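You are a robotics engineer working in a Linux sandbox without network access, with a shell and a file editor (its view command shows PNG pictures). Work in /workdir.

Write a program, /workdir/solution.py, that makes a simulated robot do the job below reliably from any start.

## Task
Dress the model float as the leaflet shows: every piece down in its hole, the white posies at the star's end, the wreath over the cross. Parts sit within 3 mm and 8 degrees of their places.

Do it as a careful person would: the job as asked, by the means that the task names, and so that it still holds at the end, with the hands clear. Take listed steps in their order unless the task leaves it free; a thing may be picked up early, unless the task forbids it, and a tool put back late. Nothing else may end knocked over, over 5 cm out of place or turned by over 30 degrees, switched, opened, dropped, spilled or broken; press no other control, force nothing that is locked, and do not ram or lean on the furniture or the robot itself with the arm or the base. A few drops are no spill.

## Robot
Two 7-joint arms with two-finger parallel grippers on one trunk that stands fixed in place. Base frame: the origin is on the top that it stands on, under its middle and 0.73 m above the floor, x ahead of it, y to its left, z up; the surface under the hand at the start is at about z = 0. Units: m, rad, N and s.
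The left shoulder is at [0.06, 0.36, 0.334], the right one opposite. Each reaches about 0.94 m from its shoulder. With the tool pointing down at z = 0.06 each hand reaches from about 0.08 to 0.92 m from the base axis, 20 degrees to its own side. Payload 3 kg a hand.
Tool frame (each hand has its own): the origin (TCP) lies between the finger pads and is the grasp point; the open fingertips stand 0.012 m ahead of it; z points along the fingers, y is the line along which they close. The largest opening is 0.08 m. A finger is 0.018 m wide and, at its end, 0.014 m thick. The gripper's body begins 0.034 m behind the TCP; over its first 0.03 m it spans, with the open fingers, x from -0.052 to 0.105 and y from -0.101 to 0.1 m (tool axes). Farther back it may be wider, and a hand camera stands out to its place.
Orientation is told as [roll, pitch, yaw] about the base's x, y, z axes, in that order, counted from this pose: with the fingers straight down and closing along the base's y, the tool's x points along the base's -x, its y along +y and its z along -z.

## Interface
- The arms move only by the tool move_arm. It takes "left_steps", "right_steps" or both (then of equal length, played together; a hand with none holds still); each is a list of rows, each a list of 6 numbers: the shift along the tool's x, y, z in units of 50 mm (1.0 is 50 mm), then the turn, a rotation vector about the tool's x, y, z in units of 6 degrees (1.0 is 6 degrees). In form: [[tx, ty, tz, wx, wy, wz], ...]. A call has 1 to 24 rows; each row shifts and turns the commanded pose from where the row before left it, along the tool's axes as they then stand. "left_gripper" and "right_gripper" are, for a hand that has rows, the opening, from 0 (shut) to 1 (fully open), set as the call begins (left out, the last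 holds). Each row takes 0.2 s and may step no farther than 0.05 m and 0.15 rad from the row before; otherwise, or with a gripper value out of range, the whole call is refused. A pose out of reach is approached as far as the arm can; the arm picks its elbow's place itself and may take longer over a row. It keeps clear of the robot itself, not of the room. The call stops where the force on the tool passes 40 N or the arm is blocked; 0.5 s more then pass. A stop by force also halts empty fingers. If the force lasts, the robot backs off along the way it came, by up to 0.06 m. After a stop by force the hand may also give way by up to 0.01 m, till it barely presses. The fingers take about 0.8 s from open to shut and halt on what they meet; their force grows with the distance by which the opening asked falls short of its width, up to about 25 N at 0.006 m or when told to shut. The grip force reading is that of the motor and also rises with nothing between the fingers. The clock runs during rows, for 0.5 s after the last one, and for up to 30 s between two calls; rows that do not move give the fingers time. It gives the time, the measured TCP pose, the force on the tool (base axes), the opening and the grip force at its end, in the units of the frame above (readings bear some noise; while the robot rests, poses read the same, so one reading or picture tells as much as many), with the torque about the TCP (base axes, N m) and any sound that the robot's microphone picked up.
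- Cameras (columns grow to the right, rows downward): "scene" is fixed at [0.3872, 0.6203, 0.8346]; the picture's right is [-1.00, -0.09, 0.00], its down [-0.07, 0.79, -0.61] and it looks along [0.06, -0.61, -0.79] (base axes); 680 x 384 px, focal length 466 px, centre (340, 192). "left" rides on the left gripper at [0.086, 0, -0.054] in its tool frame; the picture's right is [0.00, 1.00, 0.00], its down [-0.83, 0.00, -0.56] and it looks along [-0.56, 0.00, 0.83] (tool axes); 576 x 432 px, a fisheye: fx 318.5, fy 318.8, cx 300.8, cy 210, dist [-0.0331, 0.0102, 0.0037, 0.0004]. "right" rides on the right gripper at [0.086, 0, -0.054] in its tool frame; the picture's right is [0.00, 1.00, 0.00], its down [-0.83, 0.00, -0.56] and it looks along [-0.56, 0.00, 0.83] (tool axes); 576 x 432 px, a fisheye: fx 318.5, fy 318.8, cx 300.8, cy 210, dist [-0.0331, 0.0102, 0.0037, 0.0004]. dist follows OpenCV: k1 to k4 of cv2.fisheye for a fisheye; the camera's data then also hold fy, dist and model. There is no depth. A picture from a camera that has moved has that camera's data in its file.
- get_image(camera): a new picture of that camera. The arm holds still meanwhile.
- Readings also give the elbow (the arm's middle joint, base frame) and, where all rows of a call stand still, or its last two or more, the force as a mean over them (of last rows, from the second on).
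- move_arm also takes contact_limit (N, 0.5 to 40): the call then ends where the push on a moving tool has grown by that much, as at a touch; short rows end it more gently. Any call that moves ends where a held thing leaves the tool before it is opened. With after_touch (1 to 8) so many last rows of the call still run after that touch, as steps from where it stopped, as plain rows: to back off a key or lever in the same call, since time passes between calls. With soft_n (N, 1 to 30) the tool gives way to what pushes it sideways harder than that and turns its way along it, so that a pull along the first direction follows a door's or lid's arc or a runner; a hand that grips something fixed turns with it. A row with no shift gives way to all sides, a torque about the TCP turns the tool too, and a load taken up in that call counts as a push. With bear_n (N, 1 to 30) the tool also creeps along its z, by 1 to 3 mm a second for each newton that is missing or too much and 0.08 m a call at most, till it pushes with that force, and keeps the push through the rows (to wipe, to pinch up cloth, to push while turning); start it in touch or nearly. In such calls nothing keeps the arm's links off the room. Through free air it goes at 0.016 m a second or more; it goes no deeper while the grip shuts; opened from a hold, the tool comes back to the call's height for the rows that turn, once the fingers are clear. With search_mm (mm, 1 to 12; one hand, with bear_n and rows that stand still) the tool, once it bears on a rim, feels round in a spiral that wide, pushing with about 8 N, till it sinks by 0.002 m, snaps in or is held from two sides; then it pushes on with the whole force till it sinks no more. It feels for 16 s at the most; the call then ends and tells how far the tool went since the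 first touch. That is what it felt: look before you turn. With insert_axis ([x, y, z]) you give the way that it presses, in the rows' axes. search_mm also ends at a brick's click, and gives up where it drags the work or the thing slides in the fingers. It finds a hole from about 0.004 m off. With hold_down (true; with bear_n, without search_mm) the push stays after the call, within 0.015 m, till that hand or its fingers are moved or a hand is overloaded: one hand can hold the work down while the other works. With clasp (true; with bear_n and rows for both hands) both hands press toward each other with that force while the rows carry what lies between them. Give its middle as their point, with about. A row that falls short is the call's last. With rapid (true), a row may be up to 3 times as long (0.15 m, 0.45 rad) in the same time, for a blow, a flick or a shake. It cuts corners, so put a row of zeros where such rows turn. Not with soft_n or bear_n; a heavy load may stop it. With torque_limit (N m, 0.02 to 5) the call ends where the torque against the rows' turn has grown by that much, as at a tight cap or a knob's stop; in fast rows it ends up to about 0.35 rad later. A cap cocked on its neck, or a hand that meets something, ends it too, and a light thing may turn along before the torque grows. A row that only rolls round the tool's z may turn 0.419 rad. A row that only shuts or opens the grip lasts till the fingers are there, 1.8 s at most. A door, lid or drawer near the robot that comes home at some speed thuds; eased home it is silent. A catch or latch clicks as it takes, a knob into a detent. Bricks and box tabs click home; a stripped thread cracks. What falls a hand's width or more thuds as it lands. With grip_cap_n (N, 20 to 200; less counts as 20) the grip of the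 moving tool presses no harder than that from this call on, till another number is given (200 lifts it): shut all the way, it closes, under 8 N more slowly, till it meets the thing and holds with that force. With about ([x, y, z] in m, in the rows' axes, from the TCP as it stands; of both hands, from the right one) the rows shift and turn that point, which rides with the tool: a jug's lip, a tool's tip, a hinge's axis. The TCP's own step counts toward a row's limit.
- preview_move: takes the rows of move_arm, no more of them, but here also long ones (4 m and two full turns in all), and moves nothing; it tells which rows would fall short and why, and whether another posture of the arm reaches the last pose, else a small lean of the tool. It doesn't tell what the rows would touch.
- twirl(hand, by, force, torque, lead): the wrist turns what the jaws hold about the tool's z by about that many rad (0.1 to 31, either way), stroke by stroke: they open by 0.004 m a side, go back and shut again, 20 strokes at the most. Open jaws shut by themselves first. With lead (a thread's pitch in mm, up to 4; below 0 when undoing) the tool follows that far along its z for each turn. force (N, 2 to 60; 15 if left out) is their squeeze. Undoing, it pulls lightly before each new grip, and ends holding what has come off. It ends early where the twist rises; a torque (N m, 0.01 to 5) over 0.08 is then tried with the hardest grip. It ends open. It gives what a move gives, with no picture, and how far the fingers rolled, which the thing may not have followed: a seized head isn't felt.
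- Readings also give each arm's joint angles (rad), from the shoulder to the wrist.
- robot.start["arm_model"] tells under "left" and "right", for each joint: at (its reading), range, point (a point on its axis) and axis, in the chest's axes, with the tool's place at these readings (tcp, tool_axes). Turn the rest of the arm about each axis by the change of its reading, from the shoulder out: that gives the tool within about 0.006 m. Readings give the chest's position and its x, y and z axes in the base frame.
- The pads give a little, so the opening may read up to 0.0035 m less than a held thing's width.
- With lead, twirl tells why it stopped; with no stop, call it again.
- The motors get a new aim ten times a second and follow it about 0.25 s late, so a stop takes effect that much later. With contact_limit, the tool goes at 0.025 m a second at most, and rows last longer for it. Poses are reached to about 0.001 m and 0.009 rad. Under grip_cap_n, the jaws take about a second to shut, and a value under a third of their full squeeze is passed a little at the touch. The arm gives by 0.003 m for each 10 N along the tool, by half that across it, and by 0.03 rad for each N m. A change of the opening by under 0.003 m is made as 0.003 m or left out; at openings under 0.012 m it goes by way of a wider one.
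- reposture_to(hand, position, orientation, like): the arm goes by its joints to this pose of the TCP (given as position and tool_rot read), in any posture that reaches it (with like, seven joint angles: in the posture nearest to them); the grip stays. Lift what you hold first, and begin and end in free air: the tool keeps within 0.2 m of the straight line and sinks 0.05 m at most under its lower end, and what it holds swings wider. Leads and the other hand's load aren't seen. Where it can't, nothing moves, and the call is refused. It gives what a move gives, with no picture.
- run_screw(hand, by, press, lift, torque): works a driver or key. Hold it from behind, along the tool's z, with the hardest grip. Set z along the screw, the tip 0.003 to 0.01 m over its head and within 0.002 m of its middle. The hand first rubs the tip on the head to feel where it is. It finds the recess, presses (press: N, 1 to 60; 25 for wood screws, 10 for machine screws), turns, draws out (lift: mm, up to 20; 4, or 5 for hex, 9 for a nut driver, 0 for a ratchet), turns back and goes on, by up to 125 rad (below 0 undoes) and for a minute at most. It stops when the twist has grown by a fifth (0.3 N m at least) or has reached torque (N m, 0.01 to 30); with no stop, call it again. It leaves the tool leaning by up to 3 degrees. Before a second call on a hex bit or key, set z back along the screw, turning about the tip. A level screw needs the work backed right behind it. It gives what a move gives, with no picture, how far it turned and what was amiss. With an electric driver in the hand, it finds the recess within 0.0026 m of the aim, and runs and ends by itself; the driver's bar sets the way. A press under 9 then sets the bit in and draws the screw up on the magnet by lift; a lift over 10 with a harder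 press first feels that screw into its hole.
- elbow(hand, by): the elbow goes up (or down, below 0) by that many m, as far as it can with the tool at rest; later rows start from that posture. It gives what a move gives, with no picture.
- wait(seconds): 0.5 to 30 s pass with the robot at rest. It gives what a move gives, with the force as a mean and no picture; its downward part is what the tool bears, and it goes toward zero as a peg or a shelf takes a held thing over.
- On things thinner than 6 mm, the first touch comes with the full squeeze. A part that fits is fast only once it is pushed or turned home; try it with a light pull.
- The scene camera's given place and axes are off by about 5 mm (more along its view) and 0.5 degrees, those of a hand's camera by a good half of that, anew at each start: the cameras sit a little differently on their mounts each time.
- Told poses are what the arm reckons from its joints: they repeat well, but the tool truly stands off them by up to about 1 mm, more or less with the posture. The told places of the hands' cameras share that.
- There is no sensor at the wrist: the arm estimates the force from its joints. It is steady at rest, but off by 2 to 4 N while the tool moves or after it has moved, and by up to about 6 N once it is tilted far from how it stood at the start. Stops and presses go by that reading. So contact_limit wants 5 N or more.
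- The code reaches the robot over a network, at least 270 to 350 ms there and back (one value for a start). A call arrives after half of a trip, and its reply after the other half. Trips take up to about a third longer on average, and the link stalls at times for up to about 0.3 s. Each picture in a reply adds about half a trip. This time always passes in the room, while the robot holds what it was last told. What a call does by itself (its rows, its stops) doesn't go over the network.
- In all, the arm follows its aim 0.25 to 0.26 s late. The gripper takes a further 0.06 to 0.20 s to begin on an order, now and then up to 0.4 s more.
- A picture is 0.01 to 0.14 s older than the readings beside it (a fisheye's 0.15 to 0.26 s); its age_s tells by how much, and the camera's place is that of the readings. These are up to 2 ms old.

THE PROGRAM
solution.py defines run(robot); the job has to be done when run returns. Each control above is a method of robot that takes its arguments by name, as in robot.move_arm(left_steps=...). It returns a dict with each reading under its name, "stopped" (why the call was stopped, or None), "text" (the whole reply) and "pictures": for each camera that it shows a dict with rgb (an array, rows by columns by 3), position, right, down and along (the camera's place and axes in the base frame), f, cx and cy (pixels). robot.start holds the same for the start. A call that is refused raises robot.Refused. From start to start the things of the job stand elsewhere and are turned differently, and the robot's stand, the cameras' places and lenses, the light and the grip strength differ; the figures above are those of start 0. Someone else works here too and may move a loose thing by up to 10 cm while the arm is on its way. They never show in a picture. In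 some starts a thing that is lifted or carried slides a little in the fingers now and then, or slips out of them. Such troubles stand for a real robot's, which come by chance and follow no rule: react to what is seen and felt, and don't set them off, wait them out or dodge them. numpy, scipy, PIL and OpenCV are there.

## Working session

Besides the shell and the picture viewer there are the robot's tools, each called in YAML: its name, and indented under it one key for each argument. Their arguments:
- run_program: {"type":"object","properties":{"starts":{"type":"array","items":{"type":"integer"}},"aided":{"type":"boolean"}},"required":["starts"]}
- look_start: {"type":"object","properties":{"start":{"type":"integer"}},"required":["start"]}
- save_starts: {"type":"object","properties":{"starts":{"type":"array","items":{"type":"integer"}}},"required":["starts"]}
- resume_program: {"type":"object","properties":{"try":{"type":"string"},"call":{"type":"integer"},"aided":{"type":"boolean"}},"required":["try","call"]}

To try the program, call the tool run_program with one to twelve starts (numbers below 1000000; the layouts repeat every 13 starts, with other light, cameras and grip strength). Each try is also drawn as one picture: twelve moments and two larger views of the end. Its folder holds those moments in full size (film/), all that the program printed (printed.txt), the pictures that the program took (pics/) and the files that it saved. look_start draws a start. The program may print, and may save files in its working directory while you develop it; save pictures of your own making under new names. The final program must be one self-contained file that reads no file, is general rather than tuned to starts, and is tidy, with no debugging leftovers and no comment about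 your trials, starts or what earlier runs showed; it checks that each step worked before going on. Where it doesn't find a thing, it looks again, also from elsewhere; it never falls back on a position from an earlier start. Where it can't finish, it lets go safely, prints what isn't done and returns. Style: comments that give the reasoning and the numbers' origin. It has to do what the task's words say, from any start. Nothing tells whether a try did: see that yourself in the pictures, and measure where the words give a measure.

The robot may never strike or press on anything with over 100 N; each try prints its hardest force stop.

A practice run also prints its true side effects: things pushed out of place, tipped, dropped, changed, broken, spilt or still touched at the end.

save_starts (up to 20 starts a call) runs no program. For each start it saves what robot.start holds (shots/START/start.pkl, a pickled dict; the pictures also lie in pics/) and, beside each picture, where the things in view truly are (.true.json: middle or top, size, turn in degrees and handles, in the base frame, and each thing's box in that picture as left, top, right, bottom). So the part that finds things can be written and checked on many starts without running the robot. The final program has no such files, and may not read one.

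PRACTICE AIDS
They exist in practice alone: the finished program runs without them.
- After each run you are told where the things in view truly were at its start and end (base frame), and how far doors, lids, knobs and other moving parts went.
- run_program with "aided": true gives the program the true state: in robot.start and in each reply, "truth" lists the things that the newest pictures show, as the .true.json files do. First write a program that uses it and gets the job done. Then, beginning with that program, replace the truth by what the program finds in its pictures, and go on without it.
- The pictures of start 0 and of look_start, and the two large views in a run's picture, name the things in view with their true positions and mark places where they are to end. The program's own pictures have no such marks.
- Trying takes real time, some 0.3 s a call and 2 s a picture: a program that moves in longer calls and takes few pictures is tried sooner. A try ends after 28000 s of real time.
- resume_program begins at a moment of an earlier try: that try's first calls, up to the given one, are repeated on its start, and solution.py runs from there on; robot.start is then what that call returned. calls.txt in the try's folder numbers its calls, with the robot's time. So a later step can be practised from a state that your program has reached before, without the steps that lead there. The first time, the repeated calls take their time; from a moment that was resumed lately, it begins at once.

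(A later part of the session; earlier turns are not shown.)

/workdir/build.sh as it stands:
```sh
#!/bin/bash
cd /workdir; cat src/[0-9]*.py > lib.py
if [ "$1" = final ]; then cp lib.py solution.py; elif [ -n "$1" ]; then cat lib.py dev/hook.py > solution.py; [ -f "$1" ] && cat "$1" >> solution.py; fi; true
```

```bash
cd /workdir && cat dev/hook.py && cp -r src bak/src_run022 && ./build.sh dev && python -c "import ast;ast.parse(open('solution.py').read())"
```

```text
# ---- dev hook
import pickle as _pk, time as _tm, sys as _sys, builtins as _bi, functools as _ft
np.set_printoptions(precision=2,suppress=True,linewidth=220)
_log=open('log.txt','w',buffering=1)
def log(*a): _bi.print(*a,file=_log)
def print(*a):
    _bi.print(f'[{_N[0]}]',*[str(x)[:130] for x in a]); log('PRINT',*a); _SB[0]+=str(a[0]).startswith('Setback')
    if _SB[0]>=CAP[0] and str(a[0]).startswith('Setback'): raise Abort
_order=Arm.order; _look=Arm.look; _N=[0,0]; _J=[None]; _TR=[None]
def _o(self,control,**k):
    if self.readings['t']>CAP[1]: raise Abort
    _N[0]+=1
    try: st=_order(self,control,**k)
    except Hitch as e: log(f'    [{_N[0]}] REFUSED',self.side,control,self.joints.round(1),np.round(k.get('like',0),1),str(e)[-90:]); raise
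    r=self.readings
    if 'like' in k and np.abs(self.joints-k['like']).max()>.1: log('    OTHER POSTURE',self.joints.round(2),np.round(k['like'],2))
    if st and self.load and 'left the tool' in st: _N[0]+=1
    rows=k.get(self.side+'_steps',[]); opt={a.replace(self.side+'_','')[:4]:(round(b,2) if isinstance(b,float) else b) for a,b in k.items() if not a.endswith('_steps') and a not in('like','position','orientation','hand','insert_axis')}
    log(f"    [{_N[0]}] t{r['t']:.0f} {self.side[0]} {control[:4]} n{len(rows)}",*[f'{a}={b}' for a,b in opt.items()],(self.tool[:3,3]*1e3).round(1),'q',self.joints.round(1),'F',self.reading('force').round(0),'w%.1f'%(self.width*1e3),(st or '')[:110].replace('the force on the tool changed by as much as was asked','TOUCH').split(';')[0], r['text'][r['text'].find('search'):][:200] if 'search_mm' in k else '', 'SOUND '+str(r.get('sound')) if r.get('sound') else '')
    return st
def _l(self,*a,**k):
    _N[0]+=1; _N[1]+=1; r=self.robot.get_image
    class P:
        def get_image(s,**kw):
            x=r(**kw); _N[1]>1 or log(list(x),x['stopped']); p=dict(x['pictures'][self.side]); p['reading']={a:b for a,b in {**self.readings,**x}.items() if a not in('pictures','truth','arm_model','text')}; p['truth']=_TR[0]=x.get('truth'); p['mount']=self.mount.copy(); p['white']=self.white.copy(); p['side']=self.side
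            p['load']=None if self.load is None else (self.load.kind,self.load.T,self.load.gripped)
            S=_J[0].scene; p['things']=[(t.kind,t.T,t.slack is FLAT) for t in S.things] if S else []
            q=dict(p); q['rgb']=cv2.imencode('.png',np.asarray(p['rgb']))[1]; _pk.dump(q,open('v%03d.pkl'%_N[1],'wb')); return x
    keep=self.robot; self.robot=P()
    try: v=_look(self,*a,**k)
    finally: self.robot=keep
    v.name='v%03d'%_N[1]; log(f'    [{_N[0]}] look',self.side,v.name); return v
_follow=Arm.follow
def _fo(self,goals,*a,**k):
    if k.get('preview',True):
        rb=self.robot
        class P:
            Refused=rb.Refused
            def __getattr__(s,n): return getattr(rb,n)
            def preview_move(s,**kw):
                _N[0]+=1; r=rb.preview_move(**kw)
                if 'every row is in reach' not in r['text']: log(f'    [{_N[0]}] PREVIEW',r['text'][:330])
                return r
        self.robot=P()
        try: return _follow(self,goals,*a,**k)
        finally: self.robot=rb
    return _follow(self,goals,*a,**k)
Arm.follow=_fo
_fp=find_path
def find_path(arm,q,heights):
    try: return _fp(arm,q,heights)
    except Hitch: log('    NOPATH',arm.side,arm.joints.round(1),q.round(1)); raise
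class Abort(BaseException): pass
CAP=[26,4500]; _SB=[0]
Arm.order=_o; Arm.look=_l
_NAME={id(m):k for k,m in [*MODELS.items(),('float',FLOAT),('board',BOARD),('leaflet',LEAFLET)]}
_fit=Fit.__init__
def _f(self,model,T,views,*a,**k):
    _fit(self,model,T,views,*a,**k)
    f=_sys._getframe(1); who=f.f_code.co_name
    if who=='fit': who=f.f_back.f_code.co_name
    if who in('rate','<genexpr>') or self.count==0: return
    c=spot(self.T,model.centre); d=(c-spot(T,model.centre))*1e3; tr=''
    for t in _TR[0] or []:
        if _NAME[id(model)].split()[-1] in t['name'] and np.linalg.norm(c-t['centre'])<.02: tr='true-err %s'%((c-t['centre'])*1e3).round(1)
    log(f'      fit {who} {_NAME[id(model)]} n{self.count} s{self.support:.2f} w{self.weakest:.2f} d{d.round(1)} r{(turn_of(self.T[:3,:3]@T[:3,:3].T)/DEG).round(1)}',tr)
Fit.__init__=_f
def _d(x):
    if isinstance(x,Pick): return f"<{x.piece.kind} {(x.piece.centre*1e3).round()} {x.arm.side} {x.site.role}{x.site.height*1e3:.0f} m{x.margin*1e3:.1f} tilt{angle(x.tool[:3,2],-UP)/DEG:.0f} op{x.opening*1e3:.0f} sk{angle(squareness(x.site,x.piece.T[:3,:3],x.tool[:3,:3]),x.tool[:3,1])/DEG:.0f} ptilt{angle(x.piece.T[:3,2],UP)/DEG:.0f}>"
    if isinstance(x,Push): return f"<PUSH {x.piece.kind} {(x.piece.centre*1e3).round()} {x.arm.side} by {(x.stroke*1e3).round()} z{x.tool[2,3]*1e3:.0f} op{x.opening*1e3:.0f} merit{x.merit:.1f}>"
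    if isinstance(x,Arm): return x.side
    if isinstance(x,Place): return f'{x.kind}@{(x.T[:2,3]*1e3).round()}'
    if isinstance(x,np.ndarray) and x.shape==(3,): return str((x*1e3).round())
    if isinstance(x,Thing): return f'{x.kind}{(x.centre*1e3).round()}'
    return ''
def _wrap(name):
    fn=getattr(Job,name,None)
    if fn is None: return
    def w(self,*a,**k):
        _J[0]=self; t=_tm.process_time()
        if name not in('choose_pick','choose_push','choose_rescue','find_load','run'): log('>',name,*map(_d,a))
        r=fn(self,*a,**k)
        if name=='run': import resource; print('END cpu %.0f rss %d MB t %.0f'%(_tm.process_time(),resource.getrusage(0).ru_maxrss/1024,self.arms[0].readings['t']))
        if name=='search': S=self.scene; log('  searched: missing',{k:S.missing(k) for k in MODELS if S.missing(k)},[_d(p)+('' if p.slack is FLAT else 'FREE')+' %.2f'%p.support for p in S.loose if np.linalg.norm(p.centre-a[0])<.1])
        if name in('choose_pick','choose_push'): log('  chose',_d(r),'%.1fs'%(_tm.process_time()-t))
        if name=='choose_rescue' and r: log('  RESCUE',_d(r))
        if name=='find_load': L=a[0].load; log('      load',L.kind,(L.T[:3,3]*1e3).round(1),L.T[:3,2].round(3),'doubts',L.doubts)
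        if name=='tune': log('  mount',(a[0].mount[:3,3]*1e3).round(1),(turn_of(a[0].mount[:3,:3])/DEG).round(2))
        if name=='survey':
            S=self.scene; log('  scene float',(S.float.T[:2,3]*1e3).round(),round(np.arctan2(S.float.T[1,0],S.float.T[0,0])/DEG,1),'boards',len(S.boards),'seated',len(S.seated),'missing',{k:S.missing(k) for k in MODELS if S.missing(k)},'odd',[_d(p)+('' if p.slack is FLAT else 'FREE') for p in S.loose if p.T[2,2]<.99],'cpu %.0f'%(_tm.process_time()-t))
        return r
    setattr(Job,name,w)
for _n in 'run survey tune choose_pick take hand_over seat find_load lay_down push search choose_push choose_clearing choose_rescue let_go inspect'.split(): _wrap(_n)
_run=run
def run(robot):
    try: _run(robot)
    except Abort: _bi.print('ABORTED at',_N[0],'t',_J[0].arms[0].readings['t'],'seated',len(_J[0].scene.seated))
```

run_program:
  starts: [80,83,84,86,87,88,90]

```text
start 80: the program ran to its end; ended at 2175 s after 1266 calls; force stops 0; side effects: none; picture: runs/022_start80/film.png
truly, at the start (base frame, m): model float middle [0.399, -0.036, 0.054], turned 150.0 degrees; white posy middle [0.684, -0.294, 0.013], turned 168.0 degrees; pink posy middle [0.657, -0.346, 0.013], turned -99.0 degrees; brass knocker middle [0.69, -0.004, 0.009], turned -42.0 degrees; gilt candlestick middle [0.736, -0.223, 0.026], turned -63.0 degrees; gilt candlestick middle [0.765, -0.188, 0.026], turned -125.0 degrees; little taper middle [0.581, -0.116, 0.037], turned 135.0 degrees; little lantern middle [0.621, -0.252, 0.054], turned 135.0 degrees; little lantern middle [0.577, -0.208, 0.054], turned 135.0 degrees; little taper middle [0.533, -0.164, 0.037], turned 135.0 degrees; wooden cross middle [0.529, -0.256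, 0.076], turned 135.0 degrees; yellow wreath middle [0.346, 0.19, 0.027], turned 133.0 degrees; pink posy middle [0.304, 0.235, 0.044], turned 133.0 degrees; white posy middle [0.261, 0.28, 0.044], turned 133.0 degrees; little taper middle [0.296, 0.143, 0.037], turned 133.0 degrees; gilt candlestick middle [0.254, 0.189, 0.034], turned 133.0 degrees
truly, at the end (base frame, m): model float middle [0.399, -0.036, 0.054], turned 150.0 degrees; white posy middle [0.351, 0.046, 0.104], turned -147.0 degrees; pink posy middle [0.305, -0.034, 0.104], turned -136.0 degrees; brass knocker middle [0.463, 0.074, 0.089], turned 150.0 degrees; gilt candlestick middle [0.465, 0.01, 0.122], turned -28.0 degrees; gilt candlestick middle [0.406, 0.044, 0.122], turned -87.0 degrees; little taper middle [0.465, 0.009, 0.166], turned 147.0 degrees; little lantern middle [0.535, 0.033, 0.114], turned 163.0 degrees; little lantern middle [0.392, 0.116, 0.114], turned 175.0 degrees; little taper middle [0.406, 0.044, 0.166], turned 159.0 degrees; wooden cross middle [0.398, -0.036, 0.185], turned 150.0 degrees; yellow wreath middle [0.398, -0.035, 0.228], turned 108.0 degrees; pink posy middle [0.448, -0.118, 0.104], turned 97.0 degrees; white posy middle [0.494, -0.038, 0.104], turned 85.0 degrees; little taper middle [0.334, -0.081, 0.166], turned 112.0 degrees; gilt candlestick middle [0.393, -0.115, 0.122], turned 96.0 degrees
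[595] Setback: seen from near by, the lantern can't be got at.
[660] Setback: the lantern isn't where it was.
[787] Setback: no lantern is to be seen.
[937] Setback: the lantern isn't where it was.
[1266] The float is dressed.
[1266] END cpu 320 rss 308 MB t 2175

start 83: the program ran to its end; ended at 1439 s after 897 calls; force stops 0; side effects: none; picture: runs/022_start83/film.png
truly, at the start (base frame, m): model float middle [0.384, -0.036, 0.054], turned 130.0 degrees; white posy middle [0.658, -0.312, 0.013], turned 96.0 degrees; pink posy middle [0.787, -0.203, 0.013], turned -69.0 degrees; brass knocker middle [0.548, -0.065, 0.009], turned -148.0 degrees; gilt candlestick middle [0.669, -0.204, 0.034], turned 135.0 degrees; gilt candlestick middle [0.579, -0.38, 0.026], turned -125.0 degrees; little taper middle [0.581, -0.116, 0.037], turned 135.0 degrees; little lantern middle [0.621, -0.252, 0.054], turned 135.0 degrees; little lantern middle [0.577, -0.208, 0.054], turned 135.0 degrees; little taper middle [0.533, -0.164, 0.037], turned 135.0 degrees; wooden cross middle [0.529, -0.256, 0.076], turned 135.0 degrees; yellow wreath middle [0.354, 0.201, 0.027], turned 136.0 degrees; pink posy middle [0.309, 0.244, 0.044], turned 136.0 degrees; white posy middle [0.265, 0.287, 0.044], turned 136.0 degrees; little taper middle [0.307, 0.152, 0.037], turned 136.0 degrees; gilt candlestick middle [0.262, 0.195, 0.034], turned 136.0 degrees
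truly, at the end (base frame, m): model float middle [0.384, -0.036, 0.054], turned 130.0 degrees; white posy middle [0.366, 0.057, 0.104], turned 174.0 degrees; pink posy middle [0.295, -0.003, 0.104], turned 114.0 degrees; brass knocker middle [0.481, 0.045, 0.089], turned 131.0 degrees; gilt candlestick middle [0.417, 0.037, 0.122], turned 166.0 degrees; gilt candlestick middle [0.461, -0.016, 0.122], turned -95.0 degrees; little taper middle [0.307, -0.056, 0.166], turned 157.0 degrees; little lantern middle [0.534, -0.018, 0.114], turned 169.0 degrees; little lantern middle [0.427, 0.109, 0.114], turned 178.0 degrees; little taper middle [0.461, -0.016, 0.166], turned 146.0 degrees; wooden cross middle [0.384, -0.037, 0.185], turned 130.0 degrees; yellow wreath middle [0.384, -0.036, 0.228], turned 116.0 degrees; pink posy middle [0.402, -0.13, 0.104], turned 93.0 degrees; white posy middle [0.473, -0.07, 0.104], turned 89.0 degrees; little taper middle [0.351, -0.109, 0.166], turned 103.0 degrees; gilt candlestick middle [0.351, -0.108, 0.122], turned 93.0 degrees
[379] Setback: the white posy didn't stay in its place.
[682] Setback: the taper has slipped out of the fingers.
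[897] The float is dressed.
[897] END cpu 220 rss 273 MB t 1439

start 84: the program ran to its end; ended at 1298 s after 779 calls; force stops 0; side effects: none; picture: runs/022_start84/film.png
truly, at the start (base frame, m): model float middle [0.429, 0.018, 0.054], turned 138.0 degrees; white posy middle [0.717, -0.156, 0.044], turned 135.0 degrees; pink posy middle [0.704, -0.24, 0.013], turned -17.0 degrees; brass knocker middle [0.575, -0.025, 0.009], turned 28.0 degrees; gilt candlestick middle [0.647, -0.329, 0.026], turned 178.0 degrees; gilt candlestick middle [0.625, -0.16, 0.034], turned 135.0 degrees; little taper middle [0.581, -0.116, 0.037], turned 135.0 degrees; little lantern middle [0.621, -0.252, 0.054], turned 135.0 degrees; little lantern middle [0.577, -0.208, 0.054], turned 135.0 degrees; little taper middle [0.533, -0.164, 0.037], turned 135.0 degrees; wooden cross middle [0.529, -0.256, 0.076], turned 135.0 degrees; yellow wreath middle [0.353, 0.212, 0.027], turned 137.0 degrees; pink posy middle [0.364, 0.316, 0.013], turned -36.0 degrees; white posy middle [0.3, 0.072, 0.027], turned 147.0 degrees; little taper middle [0.307, 0.162, 0.037], turned 137.0 degrees; gilt candlestick middle [0.261, 0.204, 0.034], turned 137.0 degrees
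truly, at the end (base frame, m): model float middle [0.429, 0.017, 0.054], turned 138.0 degrees; white posy middle [0.521, -0.004, 0.104], turned 158.0 degrees; pink posy middle [0.336, 0.038, 0.104], turned 152.0 degrees; brass knocker middle [0.513, 0.113, 0.089], turned -42.0 degrees; gilt candlestick middle [0.502, 0.049, 0.122], turned -156.0 degrees; gilt candlestick middle [0.451, 0.094, 0.122], turned 162.0 degrees; little taper middle [0.502, 0.048, 0.166], turned 151.0 degrees; little lantern middle [0.576, 0.057, 0.114], turned 159.0 degrees; little lantern middle [0.452, 0.168, 0.114], turned 172.0 degrees; little taper middle [0.406, -0.059, 0.166], turned 175.0 degrees; wooden cross middle [0.429, 0.017, 0.185], turned 138.0 degrees; yellow wreath middle [0.429, 0.017, 0.228], turned 125.0 degrees; pink posy middle [0.461, -0.072, 0.104], turned 72.0 degrees; white posy middle [0.397, 0.106, 0.104], turned 82.0 degrees; little taper middle [0.355, -0.014, 0.166], turned 125.0 degrees; gilt candlestick middle [0.406, -0.058, 0.122], turned 100.0 degrees
[779] The float is dressed.
[779] END cpu 192 rss 247 MB t 1298

start 86: the program ran to its end; ended at 1209 s after 748 calls; force stops 0; side effects: none; picture: runs/022_start86/film.png
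truly, at the start (base frame, m): model float middle [0.422, -0.003, 0.054], turned -50.0 degrees; white posy middle [0.75, -0.22, 0.013], turned 54.0 degrees; pink posy middle [0.654, -0.295, 0.019], turned 52.0 degrees; brass knocker middle [0.556, -0.053, 0.009], turned 40.0 degrees; gilt candlestick middle [0.73, -0.236, 0.026], turned 95.0 degrees; gilt candlestick middle [0.684, -0.257, 0.026], turned 163.0 degrees; little taper middle [0.581, -0.116, 0.037], turned 135.0 degrees; little lantern middle [0.621, -0.252, 0.054], turned 135.0 degrees; little lantern middle [0.577, -0.208, 0.054], turned 135.0 degrees; little taper middle [0.533, -0.164, 0.037], turned 135.0 degrees; wooden cross middle [0.529, -0.256, 0.076], turned 135.0 degrees; yellow wreath middle [0.356, 0.205, 0.027], turned 135.0 degrees; pink posy middle [0.313, 0.249, 0.044], turned 135.0 degrees; white posy middle [0.269, 0.293, 0.044], turned 135.0 degrees; little taper middle [0.308, 0.157, 0.037], turned 135.0 degrees; gilt candlestick middle [0.264, 0.201, 0.034], turned 135.0 degrees
truly, at the end (base frame, m): model float middle [0.422, -0.003, 0.054], turned -50.0 degrees; white posy middle [0.439, -0.097, 0.104], turned -67.0 degrees; pink posy middle [0.51, -0.038, 0.104], turned -76.0 degrees; brass knocker middle [0.324, -0.085, 0.089], turned -51.0 degrees; gilt candlestick middle [0.388, -0.076, 0.122], turned 129.0 degrees; gilt candlestick middle [0.344, -0.023, 0.122], turned -152.0 degrees; little taper middle [0.388, -0.076, 0.166], turned 146.0 degrees; little lantern middle [0.27, -0.02, 0.114], turned -168.0 degrees; little lantern middle [0.376, -0.148, 0.114], turned 146.0 degrees; little taper middle [0.344, -0.024, 0.166], turned 163.0 degrees; wooden cross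 middle [0.422, -0.005, 0.185], turned 130.0 degrees; yellow wreath middle [0.422, -0.004, 0.228], turned 109.0 degrees; pink posy middle [0.404, 0.09, 0.104], turned 121.0 degrees; white posy middle [0.333, 0.031, 0.104], turned 127.0 degrees; little taper middle [0.499, 0.016, 0.166], turned 103.0 degrees; gilt candlestick middle [0.456, 0.069, 0.122], turned 108.0 degrees
[148] Setback: the knocker isn't where the right hand should hold it.
[748] The float is dressed.
[748] END cpu 187 rss 277 MB t 1209

start 87: the program ran to its end; ended at 1724 s after 991 calls; force stops 0; side effects: none; picture: runs/022_start87/film.png
truly, at the start (base frame, m): model float middle [0.417, -0.004, 0.054], turned -28.0 degrees; white posy middle [0.717, -0.156, 0.044], turned 135.0 degrees; pink posy middle [0.673, -0.112, 0.044], turned 135.0 degrees; brass knocker middle [0.629, -0.068, 0.029], turned 135.0 degrees; gilt candlestick middle [0.654, -0.305, 0.026], turned -41.0 degrees; gilt candlestick middle [0.73, -0.252, 0.011], turned 48.0 degrees; little taper middle [0.581, -0.116, 0.037], turned 135.0 degrees; little lantern middle [0.621, -0.252, 0.054], turned 135.0 degrees; little lantern middle [0.577, -0.208, 0.054], turned 135.0 degrees; little taper middle [0.533, -0.164, 0.037], turned 135.0 degrees; wooden cross middle [0.529, -0.256, 0.076], turned 135.0 degrees; yellow wreath middle [0.356, 0.205, 0.027], turned 135.0 degrees; pink posy middle [0.313, 0.249, 0.044], turned 135.0 degrees; white posy middle [0.269, 0.293, 0.044], turned 135.0 degrees; little taper middle [0.308, 0.157, 0.037], turned 135.0 degrees; gilt candlestick middle [0.264, 0.201, 0.034], turned 135.0 degrees
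truly, at the end (base frame, m): model float middle [0.417, -0.004, 0.054], turned -28.0 degrees; white posy middle [0.323, -0.006, 0.104], turned 174.0 degrees; pink posy middle [0.366, 0.075, 0.104], turned 170.0 degrees; brass knocker middle [0.358, -0.117, 0.089], turned 152.0 degrees; gilt candlestick middle [0.354, -0.052, 0.122], turned 6.0 degrees; gilt candlestick middle [0.421, 0.075, 0.122], turned -91.0 degrees; little taper middle [0.354, -0.052, 0.166], turned 149.0 degrees; little lantern middle [0.284, -0.077, 0.114], turned -172.0 degrees; little lantern middle [0.431, -0.156, 0.114], turned 144.0 degrees; little taper middle [0.481, 0.043, 0.166], turned 159.0 degrees; wooden cross middle [0.417, -0.005, 0.185], turned 152.0 degrees; yellow wreath middle [0.417, -0.004, 0.228], turned 105.0 degrees; pink posy middle [0.512, -0.003, 0.104], turned 102.0 degrees; white posy middle [0.469, -0.084, 0.104], turned 92.0 degrees; little taper middle [0.421, 0.075, 0.166], turned 131.0 degrees; gilt candlestick middle [0.414, -0.084, 0.122], turned 102.0 degrees
[131] Setback: the right hand didn't get to its aim: stopped in row 3 (right hand): the held thing left the tool; the commanded pose is 
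[427] Setback: the right hand didn't get to its aim: stopped (right hand): the held thing left the tool; the commanded pose is now the m
[991] The float is dressed.
[991] END cpu 279 rss 304 MB t 1724

start 88: the program ran to its end; ended at 1509 s after 945 calls; force stops 0; side effects: none; picture: runs/022_start88/film.png
truly, at the start (base frame, m): model float middle [0.433, 0.01, 0.054], turned 143.0 degrees; white posy middle [0.793, -0.169, 0.013], turned 142.0 degrees; pink posy middle [0.677, -0.269, 0.013], turned 130.0 degrees; brass knocker middle [0.754, -0.06, 0.009], turned -61.0 degrees; gilt candlestick middle [0.758, -0.201, 0.026], turned -106.0 degrees; gilt candlestick middle [0.558, -0.388, 0.026], turned 104.0 degrees; little taper middle [0.581, -0.116, 0.037], turned 135.0 degrees; little lantern middle [0.621, -0.252, 0.054], turned 135.0 degrees; little lantern middle [0.462, -0.164, 0.047], turned -122.0 degrees; little taper middle [0.533, -0.164, 0.037], turned 135.0 degrees; wooden cross middle [0.529, -0.256, 0.076], turned 135.0 degrees; yellow wreath middle [0.356, 0.205, 0.027], turned 135.0 degrees; pink posy middle [0.313, 0.249, 0.044], turned 135.0 degrees; white posy middle [0.269, 0.293, 0.044], turned 135.0 degrees; little taper middle [0.308, 0.157, 0.037], turned 135.0 degrees; gilt candlestick middle [0.264, 0.201, 0.034], turned 135.0 degrees
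truly, at the end (base frame, m): model float middle [0.433, 0.01, 0.054], turned 143.0 degrees; white posy middle [0.393, 0.097, 0.104], turned -132.0 degrees; pink posy middle [0.339, 0.023, 0.104], turned -173.0 degrees; brass knocker middle [0.508, 0.112, 0.089], turned 143.0 degrees; gilt candlestick middle [0.448, 0.088, 0.122], turned -71.0 degrees; gilt candlestick middle [0.503, 0.048, 0.122], turned 146.0 degrees; little taper middle [0.503, 0.047, 0.166], turned 151.0 degrees; little lantern middle [0.575, 0.062, 0.114], turned 161.0 degrees; little lantern middle [0.424, -0.141, 0.114], turned -112.0 degrees; little taper middle [0.363, -0.027, 0.166], turned 153.0 degrees; wooden cross middle [0.432, 0.01, 0.185], turned 144.0 degrees; yellow wreath middle [0.433, 0.009, 0.228], turned 126.0 degrees; pink posy middle [0.471, -0.077, 0.104], turned 99.0 degrees; white posy middle [0.527, -0.003, 0.104], turned 89.0 degrees; little taper middle [0.417, -0.068, 0.166], turned 95.0 degrees; gilt candlestick middle [0.417, -0.068, 0.122], turned 100.0 degrees
[183] Setback: the hands met.
[193] Setback: the hands met.
[945] The float is dressed.
[945] END cpu 212 rss 278 MB t 1508

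start 90: the program ran to its end; ended at 2873 s after 1674 calls; force stops 1, the hardest at 78 N; side effects: may cross is still touched; picture: runs/022_start90/film.png
truly, at the start (base frame, m): model float middle [0.455, 0.01, 0.054], turned -41.0 degrees; white posy middle [0.66, -0.297, 0.013], turned 84.0 degrees; pink posy middle [0.651, -0.383, 0.013], turned 110.0 degrees; brass knocker middle [0.743, -0.083, 0.009], turned 6.0 degrees; gilt candlestick middle [0.669, -0.211, 0.034], turned 133.0 degrees; gilt candlestick middle [0.732, -0.248, 0.026], turned 132.0 degrees; little taper middle [0.585, -0.12, 0.037], turned 133.0 degrees; little lantern middle [0.619, -0.257, 0.054], turned 133.0 degrees; little lantern middle [0.577, -0.212, 0.054], turned 133.0 degrees; little taper middle [0.535, -0.166, 0.037], turned 133.0 degrees; wooden cross middle [0.527, -0.258, 0.076], turned 133.0 degrees; yellow wreath middle [0.356, 0.205, 0.027], turned 135.0 degrees; pink posy middle [0.313, 0.249, 0.044], turned 135.0 degrees; white posy middle [0.351, 0.313, 0.013], turned -79.0 degrees; little taper middle [0.308, 0.157, 0.037], turned 135.0 degrees; gilt candlestick middle [0.057, 0.185, 0.011], turned -149.0 degrees
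truly, at the end (base frame, m): model float middle [0.455, 0.01, 0.054], turned -41.0 degrees; white posy middle [0.488, -0.079, 0.104], turned -137.0 degrees; pink posy middle [0.547, -0.01, 0.104], turned -37.0 degrees; brass knocker middle [0.372, -0.086, 0.089], turned -41.0 degrees; gilt candlestick middle [0.434, -0.066, 0.122], turned 157.0 degrees; gilt candlestick middle [0.383, -0.022, 0.122], turned 173.0 degrees; little taper middle [0.383, -0.023, 0.166], turned 154.0 degrees; little lantern middle [0.31, -0.032, 0.114], turned 175.0 degrees; little lantern middle [0.435, -0.14, 0.114], turned 140.0 degrees; little taper middle [0.434, -0.066, 0.166], turned 152.0 degrees; wooden cross middle [0.458, 0.008, 0.186], turned 138.0 degrees; yellow wreath middle [0.46, 0.006, 0.228], turned 115.0 degrees; pink posy middle [0.423, 0.099, 0.104], turned 120.0 degrees; white posy middle [0.362, 0.03, 0.104], turned 153.0 degrees; little taper middle [0.528, 0.042, 0.166], turned 113.0 degrees; gilt candlestick middle [0.528, 0.042, 0.122], turned -55.0 degrees
[165] Setback: the fingers didn't close on the knocker as they should.
[767] Setback: the right hand can't get there from its posture.
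[784] Setback: the right hand can't get there from its posture.
[801] Setback: the right hand can't get there from its posture.
[818] Setback: the right hand can't get there from its posture.
[890] Setback: the right hand can't get there from its posture.
[907] Setback: the right hand didn't get to its aim: it has strayed from its way.
[961] Setback: the right hand can't get there from its posture.
[978] Setback: the right hand can't get there from its posture.
[1036] Setback: the right hand can't get there from its posture.
[1053] Setback: the right hand can't get there from its posture.
[1070] Setback: the right hand can't get there from its posture.
[1087] Setback: the right hand can't get there from its posture.
[1158] Setback: the right hand can't get there from its posture.
[1175] Setback: the right hand can't get there from its posture.
[1192] Setback: the right hand can't get there from its posture.
[1209] Setback: the right hand can't get there from its posture.
[1270] Setback: the right hand can't get there from its posture.
[1291] Setback: the right hand can't get there from its posture.
[1310] Setback: the right hand can't get there from its posture.
[1334] Setback: the right hand can't get there from its posture.
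[1629] Setback: the right hand can't get there from its posture.
[1643] Setback: the right hand can't get there from its posture.
[1657] Setback: the right hand can't get there from its posture.
[1671] Setback: the right hand can't get there from its posture.
[1674] Setback: the right hand didn't get to its aim: stopped (right hand): the force on the tool passed its limit at 78 N (the readings 
ABORTED at 1674 t 2873.2 seated 19
```

View /workdir/runs/022_start90/film.png

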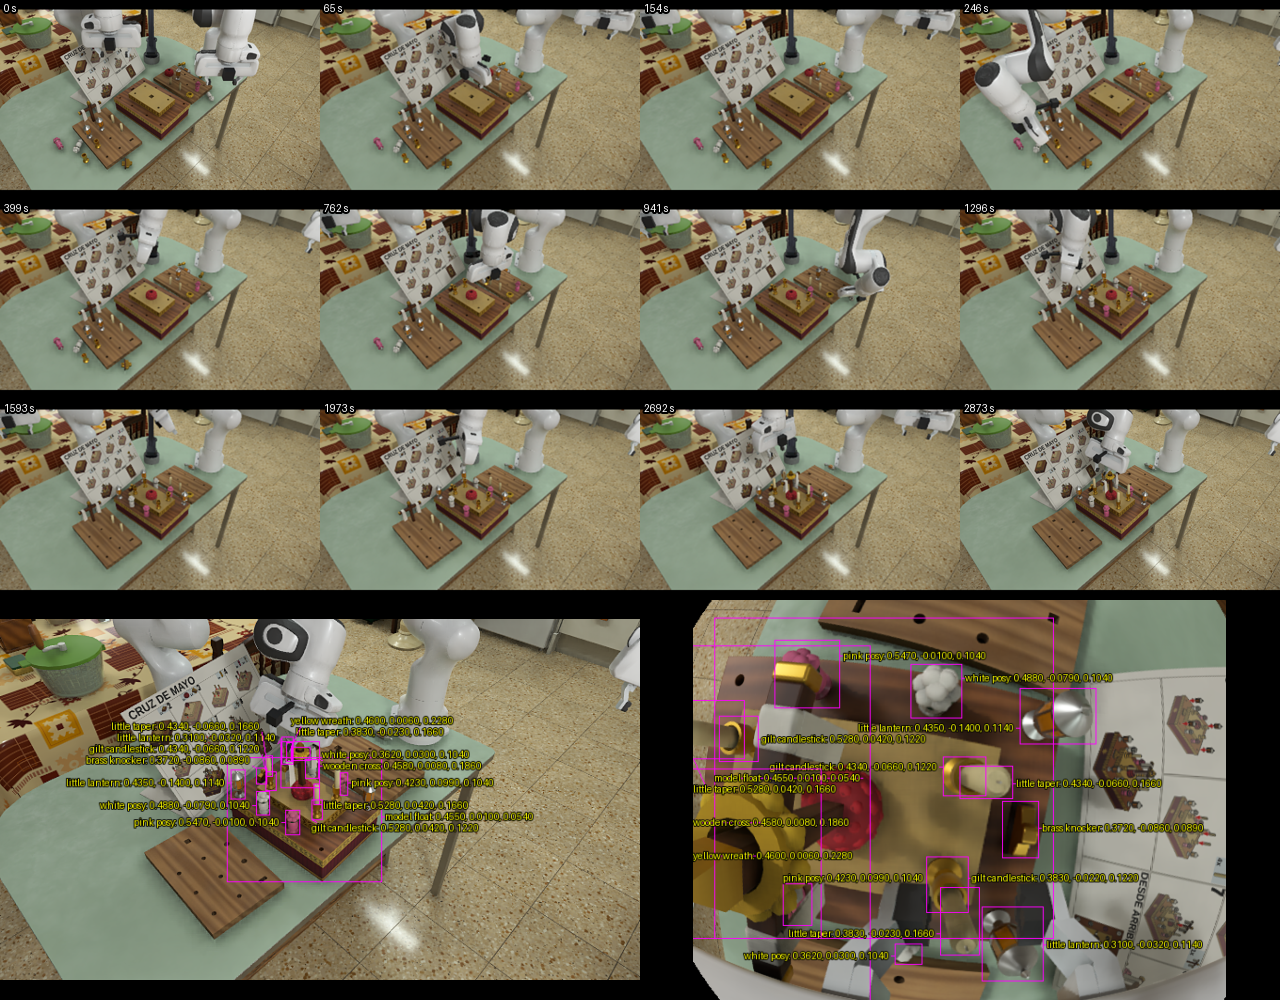

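```bash
cd /workdir && cat dev/show.sh; grep -n -v '^      ' runs/022_start90/log.txt | awk '/\[7[3-9][0-9]\]|PRINT|^[0-9]+:>|chose|RESCUE/' | sed -n '/\[73[0-9]\]/,/\[79[0-9]\]/p' | cut -c1-330 | head -70
```

```text
#!/bin/bash
# show.sh run pattern nlines [nth] [all]
n=$(grep -n "PRINT.*$2" runs/$1/log.txt | sed -n "${4:-1}p" | cut -d: -f1); sed -n "$((n-$3)),$((n))p" runs/$1/log.txt | grep -v "${5:-fit confirm}" | sed 's/ q \[[^]]*\]//' | cut -c1-${W:-170}; echo
1187:    [730] t1256 r move n5 cont=6 [ 84.3 183.2  36.6] q [ 1.5  0.5 -0.   2.3 -0.8  0.3  0.6] F [1. 0. 1.] w0.0   
1188:    [731] t1258 r move n7 [ 87.6 185.   65.9] q [ 1.4  0.4  0.   2.3 -0.7  0.3  0.6] F [-0. -1. -2.] w0.0   
1189:> search [ 42. 160.  13.] 
1190:    [733] t1260 r move n1 [ 87.8 185.6  96.4] q [ 1.4  0.4  0.1  2.3 -0.7  0.4  0.5] F [-1. -0.  0.] w0.0   
1191:    [734] t1262 r repo n0 [ 497.8 -136.8  269.6] q [ 0.5 -0.1  0.   2.4 -0.3  0.8  0.6] F [0. 2. 0.] w0.0   
1192:    [735] t1264 r repo n0 [ 391.4 -515.1  387.8] q [-0.4 -0.6 -0.   2.5  0.   1.3  0.8] F [1. 1. 0.] w0.0   
1193:    [736] t1267 r repo n0 [ 437.9 -109.4  295.9] q [ 0.3 -0.2  0.2  2.4  0.4  1.   0.9] F [ 1. -0. -1.] w0.0   
1194:    [737] t1269 r repo n0 [ 74.2 156.4 181.6] q [1.1 0.2 0.3 2.3 0.7 0.8 1. ] F [ 2.  0. -0.] w0.0   
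1195:    [739] t1271 r move n1 grip=1.0 [ 74.8 155.8 182.5] q [1.1 0.2 0.3 2.3 0.7 0.8 1. ] F [1. 1. 0.] w80.0   
1196:    [740] look right v200
1197:    [741] t1274 r repo n0 [ 437.5 -109.6  296.5] q [ 0.3 -0.2  0.1  2.4  0.4  1.   0.1] F [ 0.  0. -1.] w80.0   
1198:    [742] t1276 r repo n0 [ 390.8 -515.1  387.9] q [-0.4 -0.6 -0.   2.5 -0.   1.3 -0.8] F [2. 0. 1.] w80.0   
1199:    [743] t1278 l repo n0 [601.4 637.8 375.6] q [ 1.6 -0.3 -2.   1.7 -0.   1.2 -0.8] F [-1.  1.  0.] w45.8   
1200:    [744] t1280 r repo n0 [ 429.7 -136.5  246.1] q [-0.  -0.1  0.7  2.3 -0.2  1.2  0.1] F [ 0. -0.  1.] w80.0   
1201:    [745] t1282 r repo n0 [ 31.8 144.6 244. ] q [ 0.3  0.4  1.4  2.2 -0.3  1.1  0.9] F [-0.  0.  1.] w80.0   
1202:    [747] t1284 r move n2 grip=1.0 [ 31.4 144.1 184.2] q [ 0.4  0.5  1.2  2.2 -0.4  1.   0.9] F [-1. -0.  2.] w80.0   
1203:    [748] look right v201
1204:    [749] t1289 r repo n0 [110.1 146.2 170.8] q [ 0.2  0.4  1.2  2.3 -0.5  0.7 -1.1] F [-1. -1.  0.] w80.0   
1205:    [750] look right v202
1209:  chose <lantern [ 87. 238.  13.] right foot2 m6.0 tilt33 op30 sk0 ptilt88> 1.0s
1210:> take <lantern [ 87. 238.  13.] right foot2 m6.0 tilt33 op30 sk0 ptilt88> 
1211:    [752] t1293 r move n2 [109.4 145.4 230.7] q [-0.   0.3  1.5  2.3 -0.4  0.8 -1.2] F [-0.  0. -2.] w80.0   
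1212:    [753] t1296 r repo n0 [ 454.3 -175.6  241.6] q [-0.2 -0.1  0.7  2.4 -0.2  1.  -1. ] F [-1.  2.  0.] w80.0   
1213:    [754] t1299 r repo n0 [ 391.7 -514.3  387.9] q [-0.4 -0.6 -0.   2.5 -0.   1.2 -0.8] F [ 0.  1. -1.] w80.0   
1214:    [756] t1301 l move n7 [561.  615.1 392.5] q [ 1.4 -0.1 -1.9  1.9  0.2  1.3 -0.9] F [0. 2. 1.] w45.8   
1215:    [757] t1304 r repo n0 [ 493.8 -117.8  280. ] q [ 0.4 -0.1  0.1  2.3  0.   0.9 -1. ] F [1. 0. 0.] w80.0   
1216:    [758] t1307 r repo n0 [122.1 213.1 119.6] q [ 1.2  0.4  0.2  2.2  0.1  0.5 -1.2] F [ 1. -0. -0.] w80.0   
1217:    [759] look right v203
1220:  chose <lantern [ 87. 236.  13.] right foot2 m6.0 tilt33 op30 sk0 ptilt88> 1.0s
1222:    [760] t1311 r repo n0 [ 493.7 -120.4  279.2] q [ 0.5 -0.1  0.   2.3  0.   0.9 -1.1] F [-1.  0.  1.] w80.0   
1223:    [761] t1314 r repo n0 [ 391.8 -514.2  387.3] q [-0.4 -0.6 -0.   2.5 -0.   1.3 -1. ] F [ 0. -0.  1.] w80.0   
1224:    [762] t1317 r repo n0 [ 528.8 -161.3  272.2] q [ 0.2 -0.1  0.3  2.4 -0.9  0.9 -1. ] F [-0. -1.  1.] w80.0   
1225:    [763] t1320 r repo n0 [ 56.  197.2 101.3] q [ 0.9  0.5  0.6  2.3 -1.7  0.5 -0.9] F [ 0. -1. -0.] w80.0   
1226:    [765] t1322 r move n1 grip=0.38 [ 56.2 196.6  70.7] q [ 1.   0.5  0.6  2.2 -1.9  0.5 -0.8] F [-0. -0.  2.] w30.1   
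1227:    [766] look right v204
1230:    [767] PREVIEW right hand would fall short: row 4 (row 4: the arm would meet the robot's body; short by 0.007 m and 0.0 rad; no clear posture reaches the last pose from here; it does with the tool turned by [0.157, 0.157, 0.14] rad about the base axes)
1231:PRINT Setback: the right hand can't get there from its posture.
1232:  chose <lantern [ 86. 237.  13.] right foot2 m9.0 tilt33 op30 sk0 ptilt88> 1.1s
1233:> take <lantern [ 86. 237.  13.] right foot2 m9.0 tilt33 op30 sk0 ptilt88> 
1234:    [769] t1325 r move n2 [ 55.9 196.7 131.1] q [ 0.9  0.4  0.6  2.3 -1.6  0.4 -1. ] F [-0. -2. -0.] w30.1   
1235:    [770] t1328 r repo n0 [ 522.7 -157.6  283.4] q [ 0.3 -0.1  0.3  2.4 -0.8  0.9 -1. ] F [-1. -1.  1.] w30.1   
1236:    [771] t1330 r repo n0 [ 390.7 -514.2  387.6] q [-0.4 -0.6 -0.   2.5 -0.   1.2 -1.1] F [1. 0. 1.] w30.1   
1237:    [772] t1333 r repo n0 [ 490.9 -118.7  284. ] q [ 0.4 -0.1  0.1  2.3  0.   0.9 -1.2] F [0. 0. 1.] w30.1   
1238:    [773] t1336 r repo n0 [122.2 213.7 130. ] q [ 1.2  0.4  0.3  2.2  0.1  0.5 -1.2] F [ 0. -1. -0.] w30.1   
1239:    [775] t1338 r move n1 grip=1.0 [124.2 215.7 120.4] q [ 1.2  0.4  0.3  2.2  0.1  0.5 -1.2] F [-1. -1. -0.] w79.7   
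1240:    [776] look right v205
1243:  chose <lantern [ 87. 237.  13.] right foot2 m6.0 tilt33 op30 sk0 ptilt88> 1.1s
1244:    [777] t1342 r repo n0 [ 494.7 -119.3  279.5] q [ 0.4 -0.1  0.1  2.3  0.   0.9 -1.1] F [-1.  1.  0.] w79.7   
1245:    [778] t1345 r repo n0 [ 391.  -515.2  387.3] q [-0.4 -0.6 -0.   2.5  0.   1.2 -1.1] F [-1.  1. -0.] w79.7   
1246:    [779] t1347 r repo n0 [ 528.9 -160.2  271.8] q [ 0.2 -0.1  0.3  2.4 -0.9  0.9 -1. ] F [-1. -0.  1.] w79.7   
1247:    [780] t1349 r repo n0 [ 55.3 198.4 101.3] q [ 0.9  0.5  0.6  2.3 -1.7  0.5 -0.9] F [ 1. -0.  1.] w79.7   
1248:    [782] t1351 r move n1 grip=0.38 [ 56.2 197.9  71.1] q [ 1.   0.5  0.6  2.2 -1.9  0.5 -0.8] F [ 1. -1.  1.] w30.4   
1249:    [783] look right v206
1252:    [784] PREVIEW right hand would fall short: row 4 (row 4: the arm would meet the robot's body; short by 0.005 m and 0.0 rad; no clear posture reaches the last pose from here; it does with the tool turned by [0.157, 0.157, 0.14] rad about the base axes)
1253:PRINT Setback: the right hand can't get there from its posture.
1254:  chose <lantern [ 86. 237.  13.] right foot2 m6.0 tilt33 op30 sk0 ptilt88> 1.2s
1255:> take <lantern [ 86. 237.  13.] right foot2 m6.0 tilt33 op30 sk0 ptilt88> 
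1256:    [786] t1355 r move n2 [ 56.1 197.1 131.3] q [ 0.9  0.4  0.6  2.3 -1.6  0.4 -1. ] F [ 0. -1. -0.] w30.4   
1257:    [787] t1357 r repo n0 [ 523.7 -159.3  284.4] q [ 0.3 -0.1  0.3  2.4 -0.8  0.8 -1. ] F [-0. -0.  1.] w30.4   
1258:    [788] t1359 r repo n0 [ 391.1 -514.5  387.1] q [-0.4 -0.6 -0.   2.5 -0.   1.2 -1.1] F [0. 0. 0.] w30.4   
1259:    [789] t1362 r repo n0 [ 491.8 -118.5  284.6] q [ 0.4 -0.1  0.1  2.3  0.   0.9 -1.2] F [ 1. -2.  2.] w30.4   
1260:    [790] t1364 r repo n0 [121.8 215.8 131. ] q [ 1.2  0.4  0.3  2.2  0.1  0.6 -1.3] F [ 2. -1. -1.] w30.4   
```

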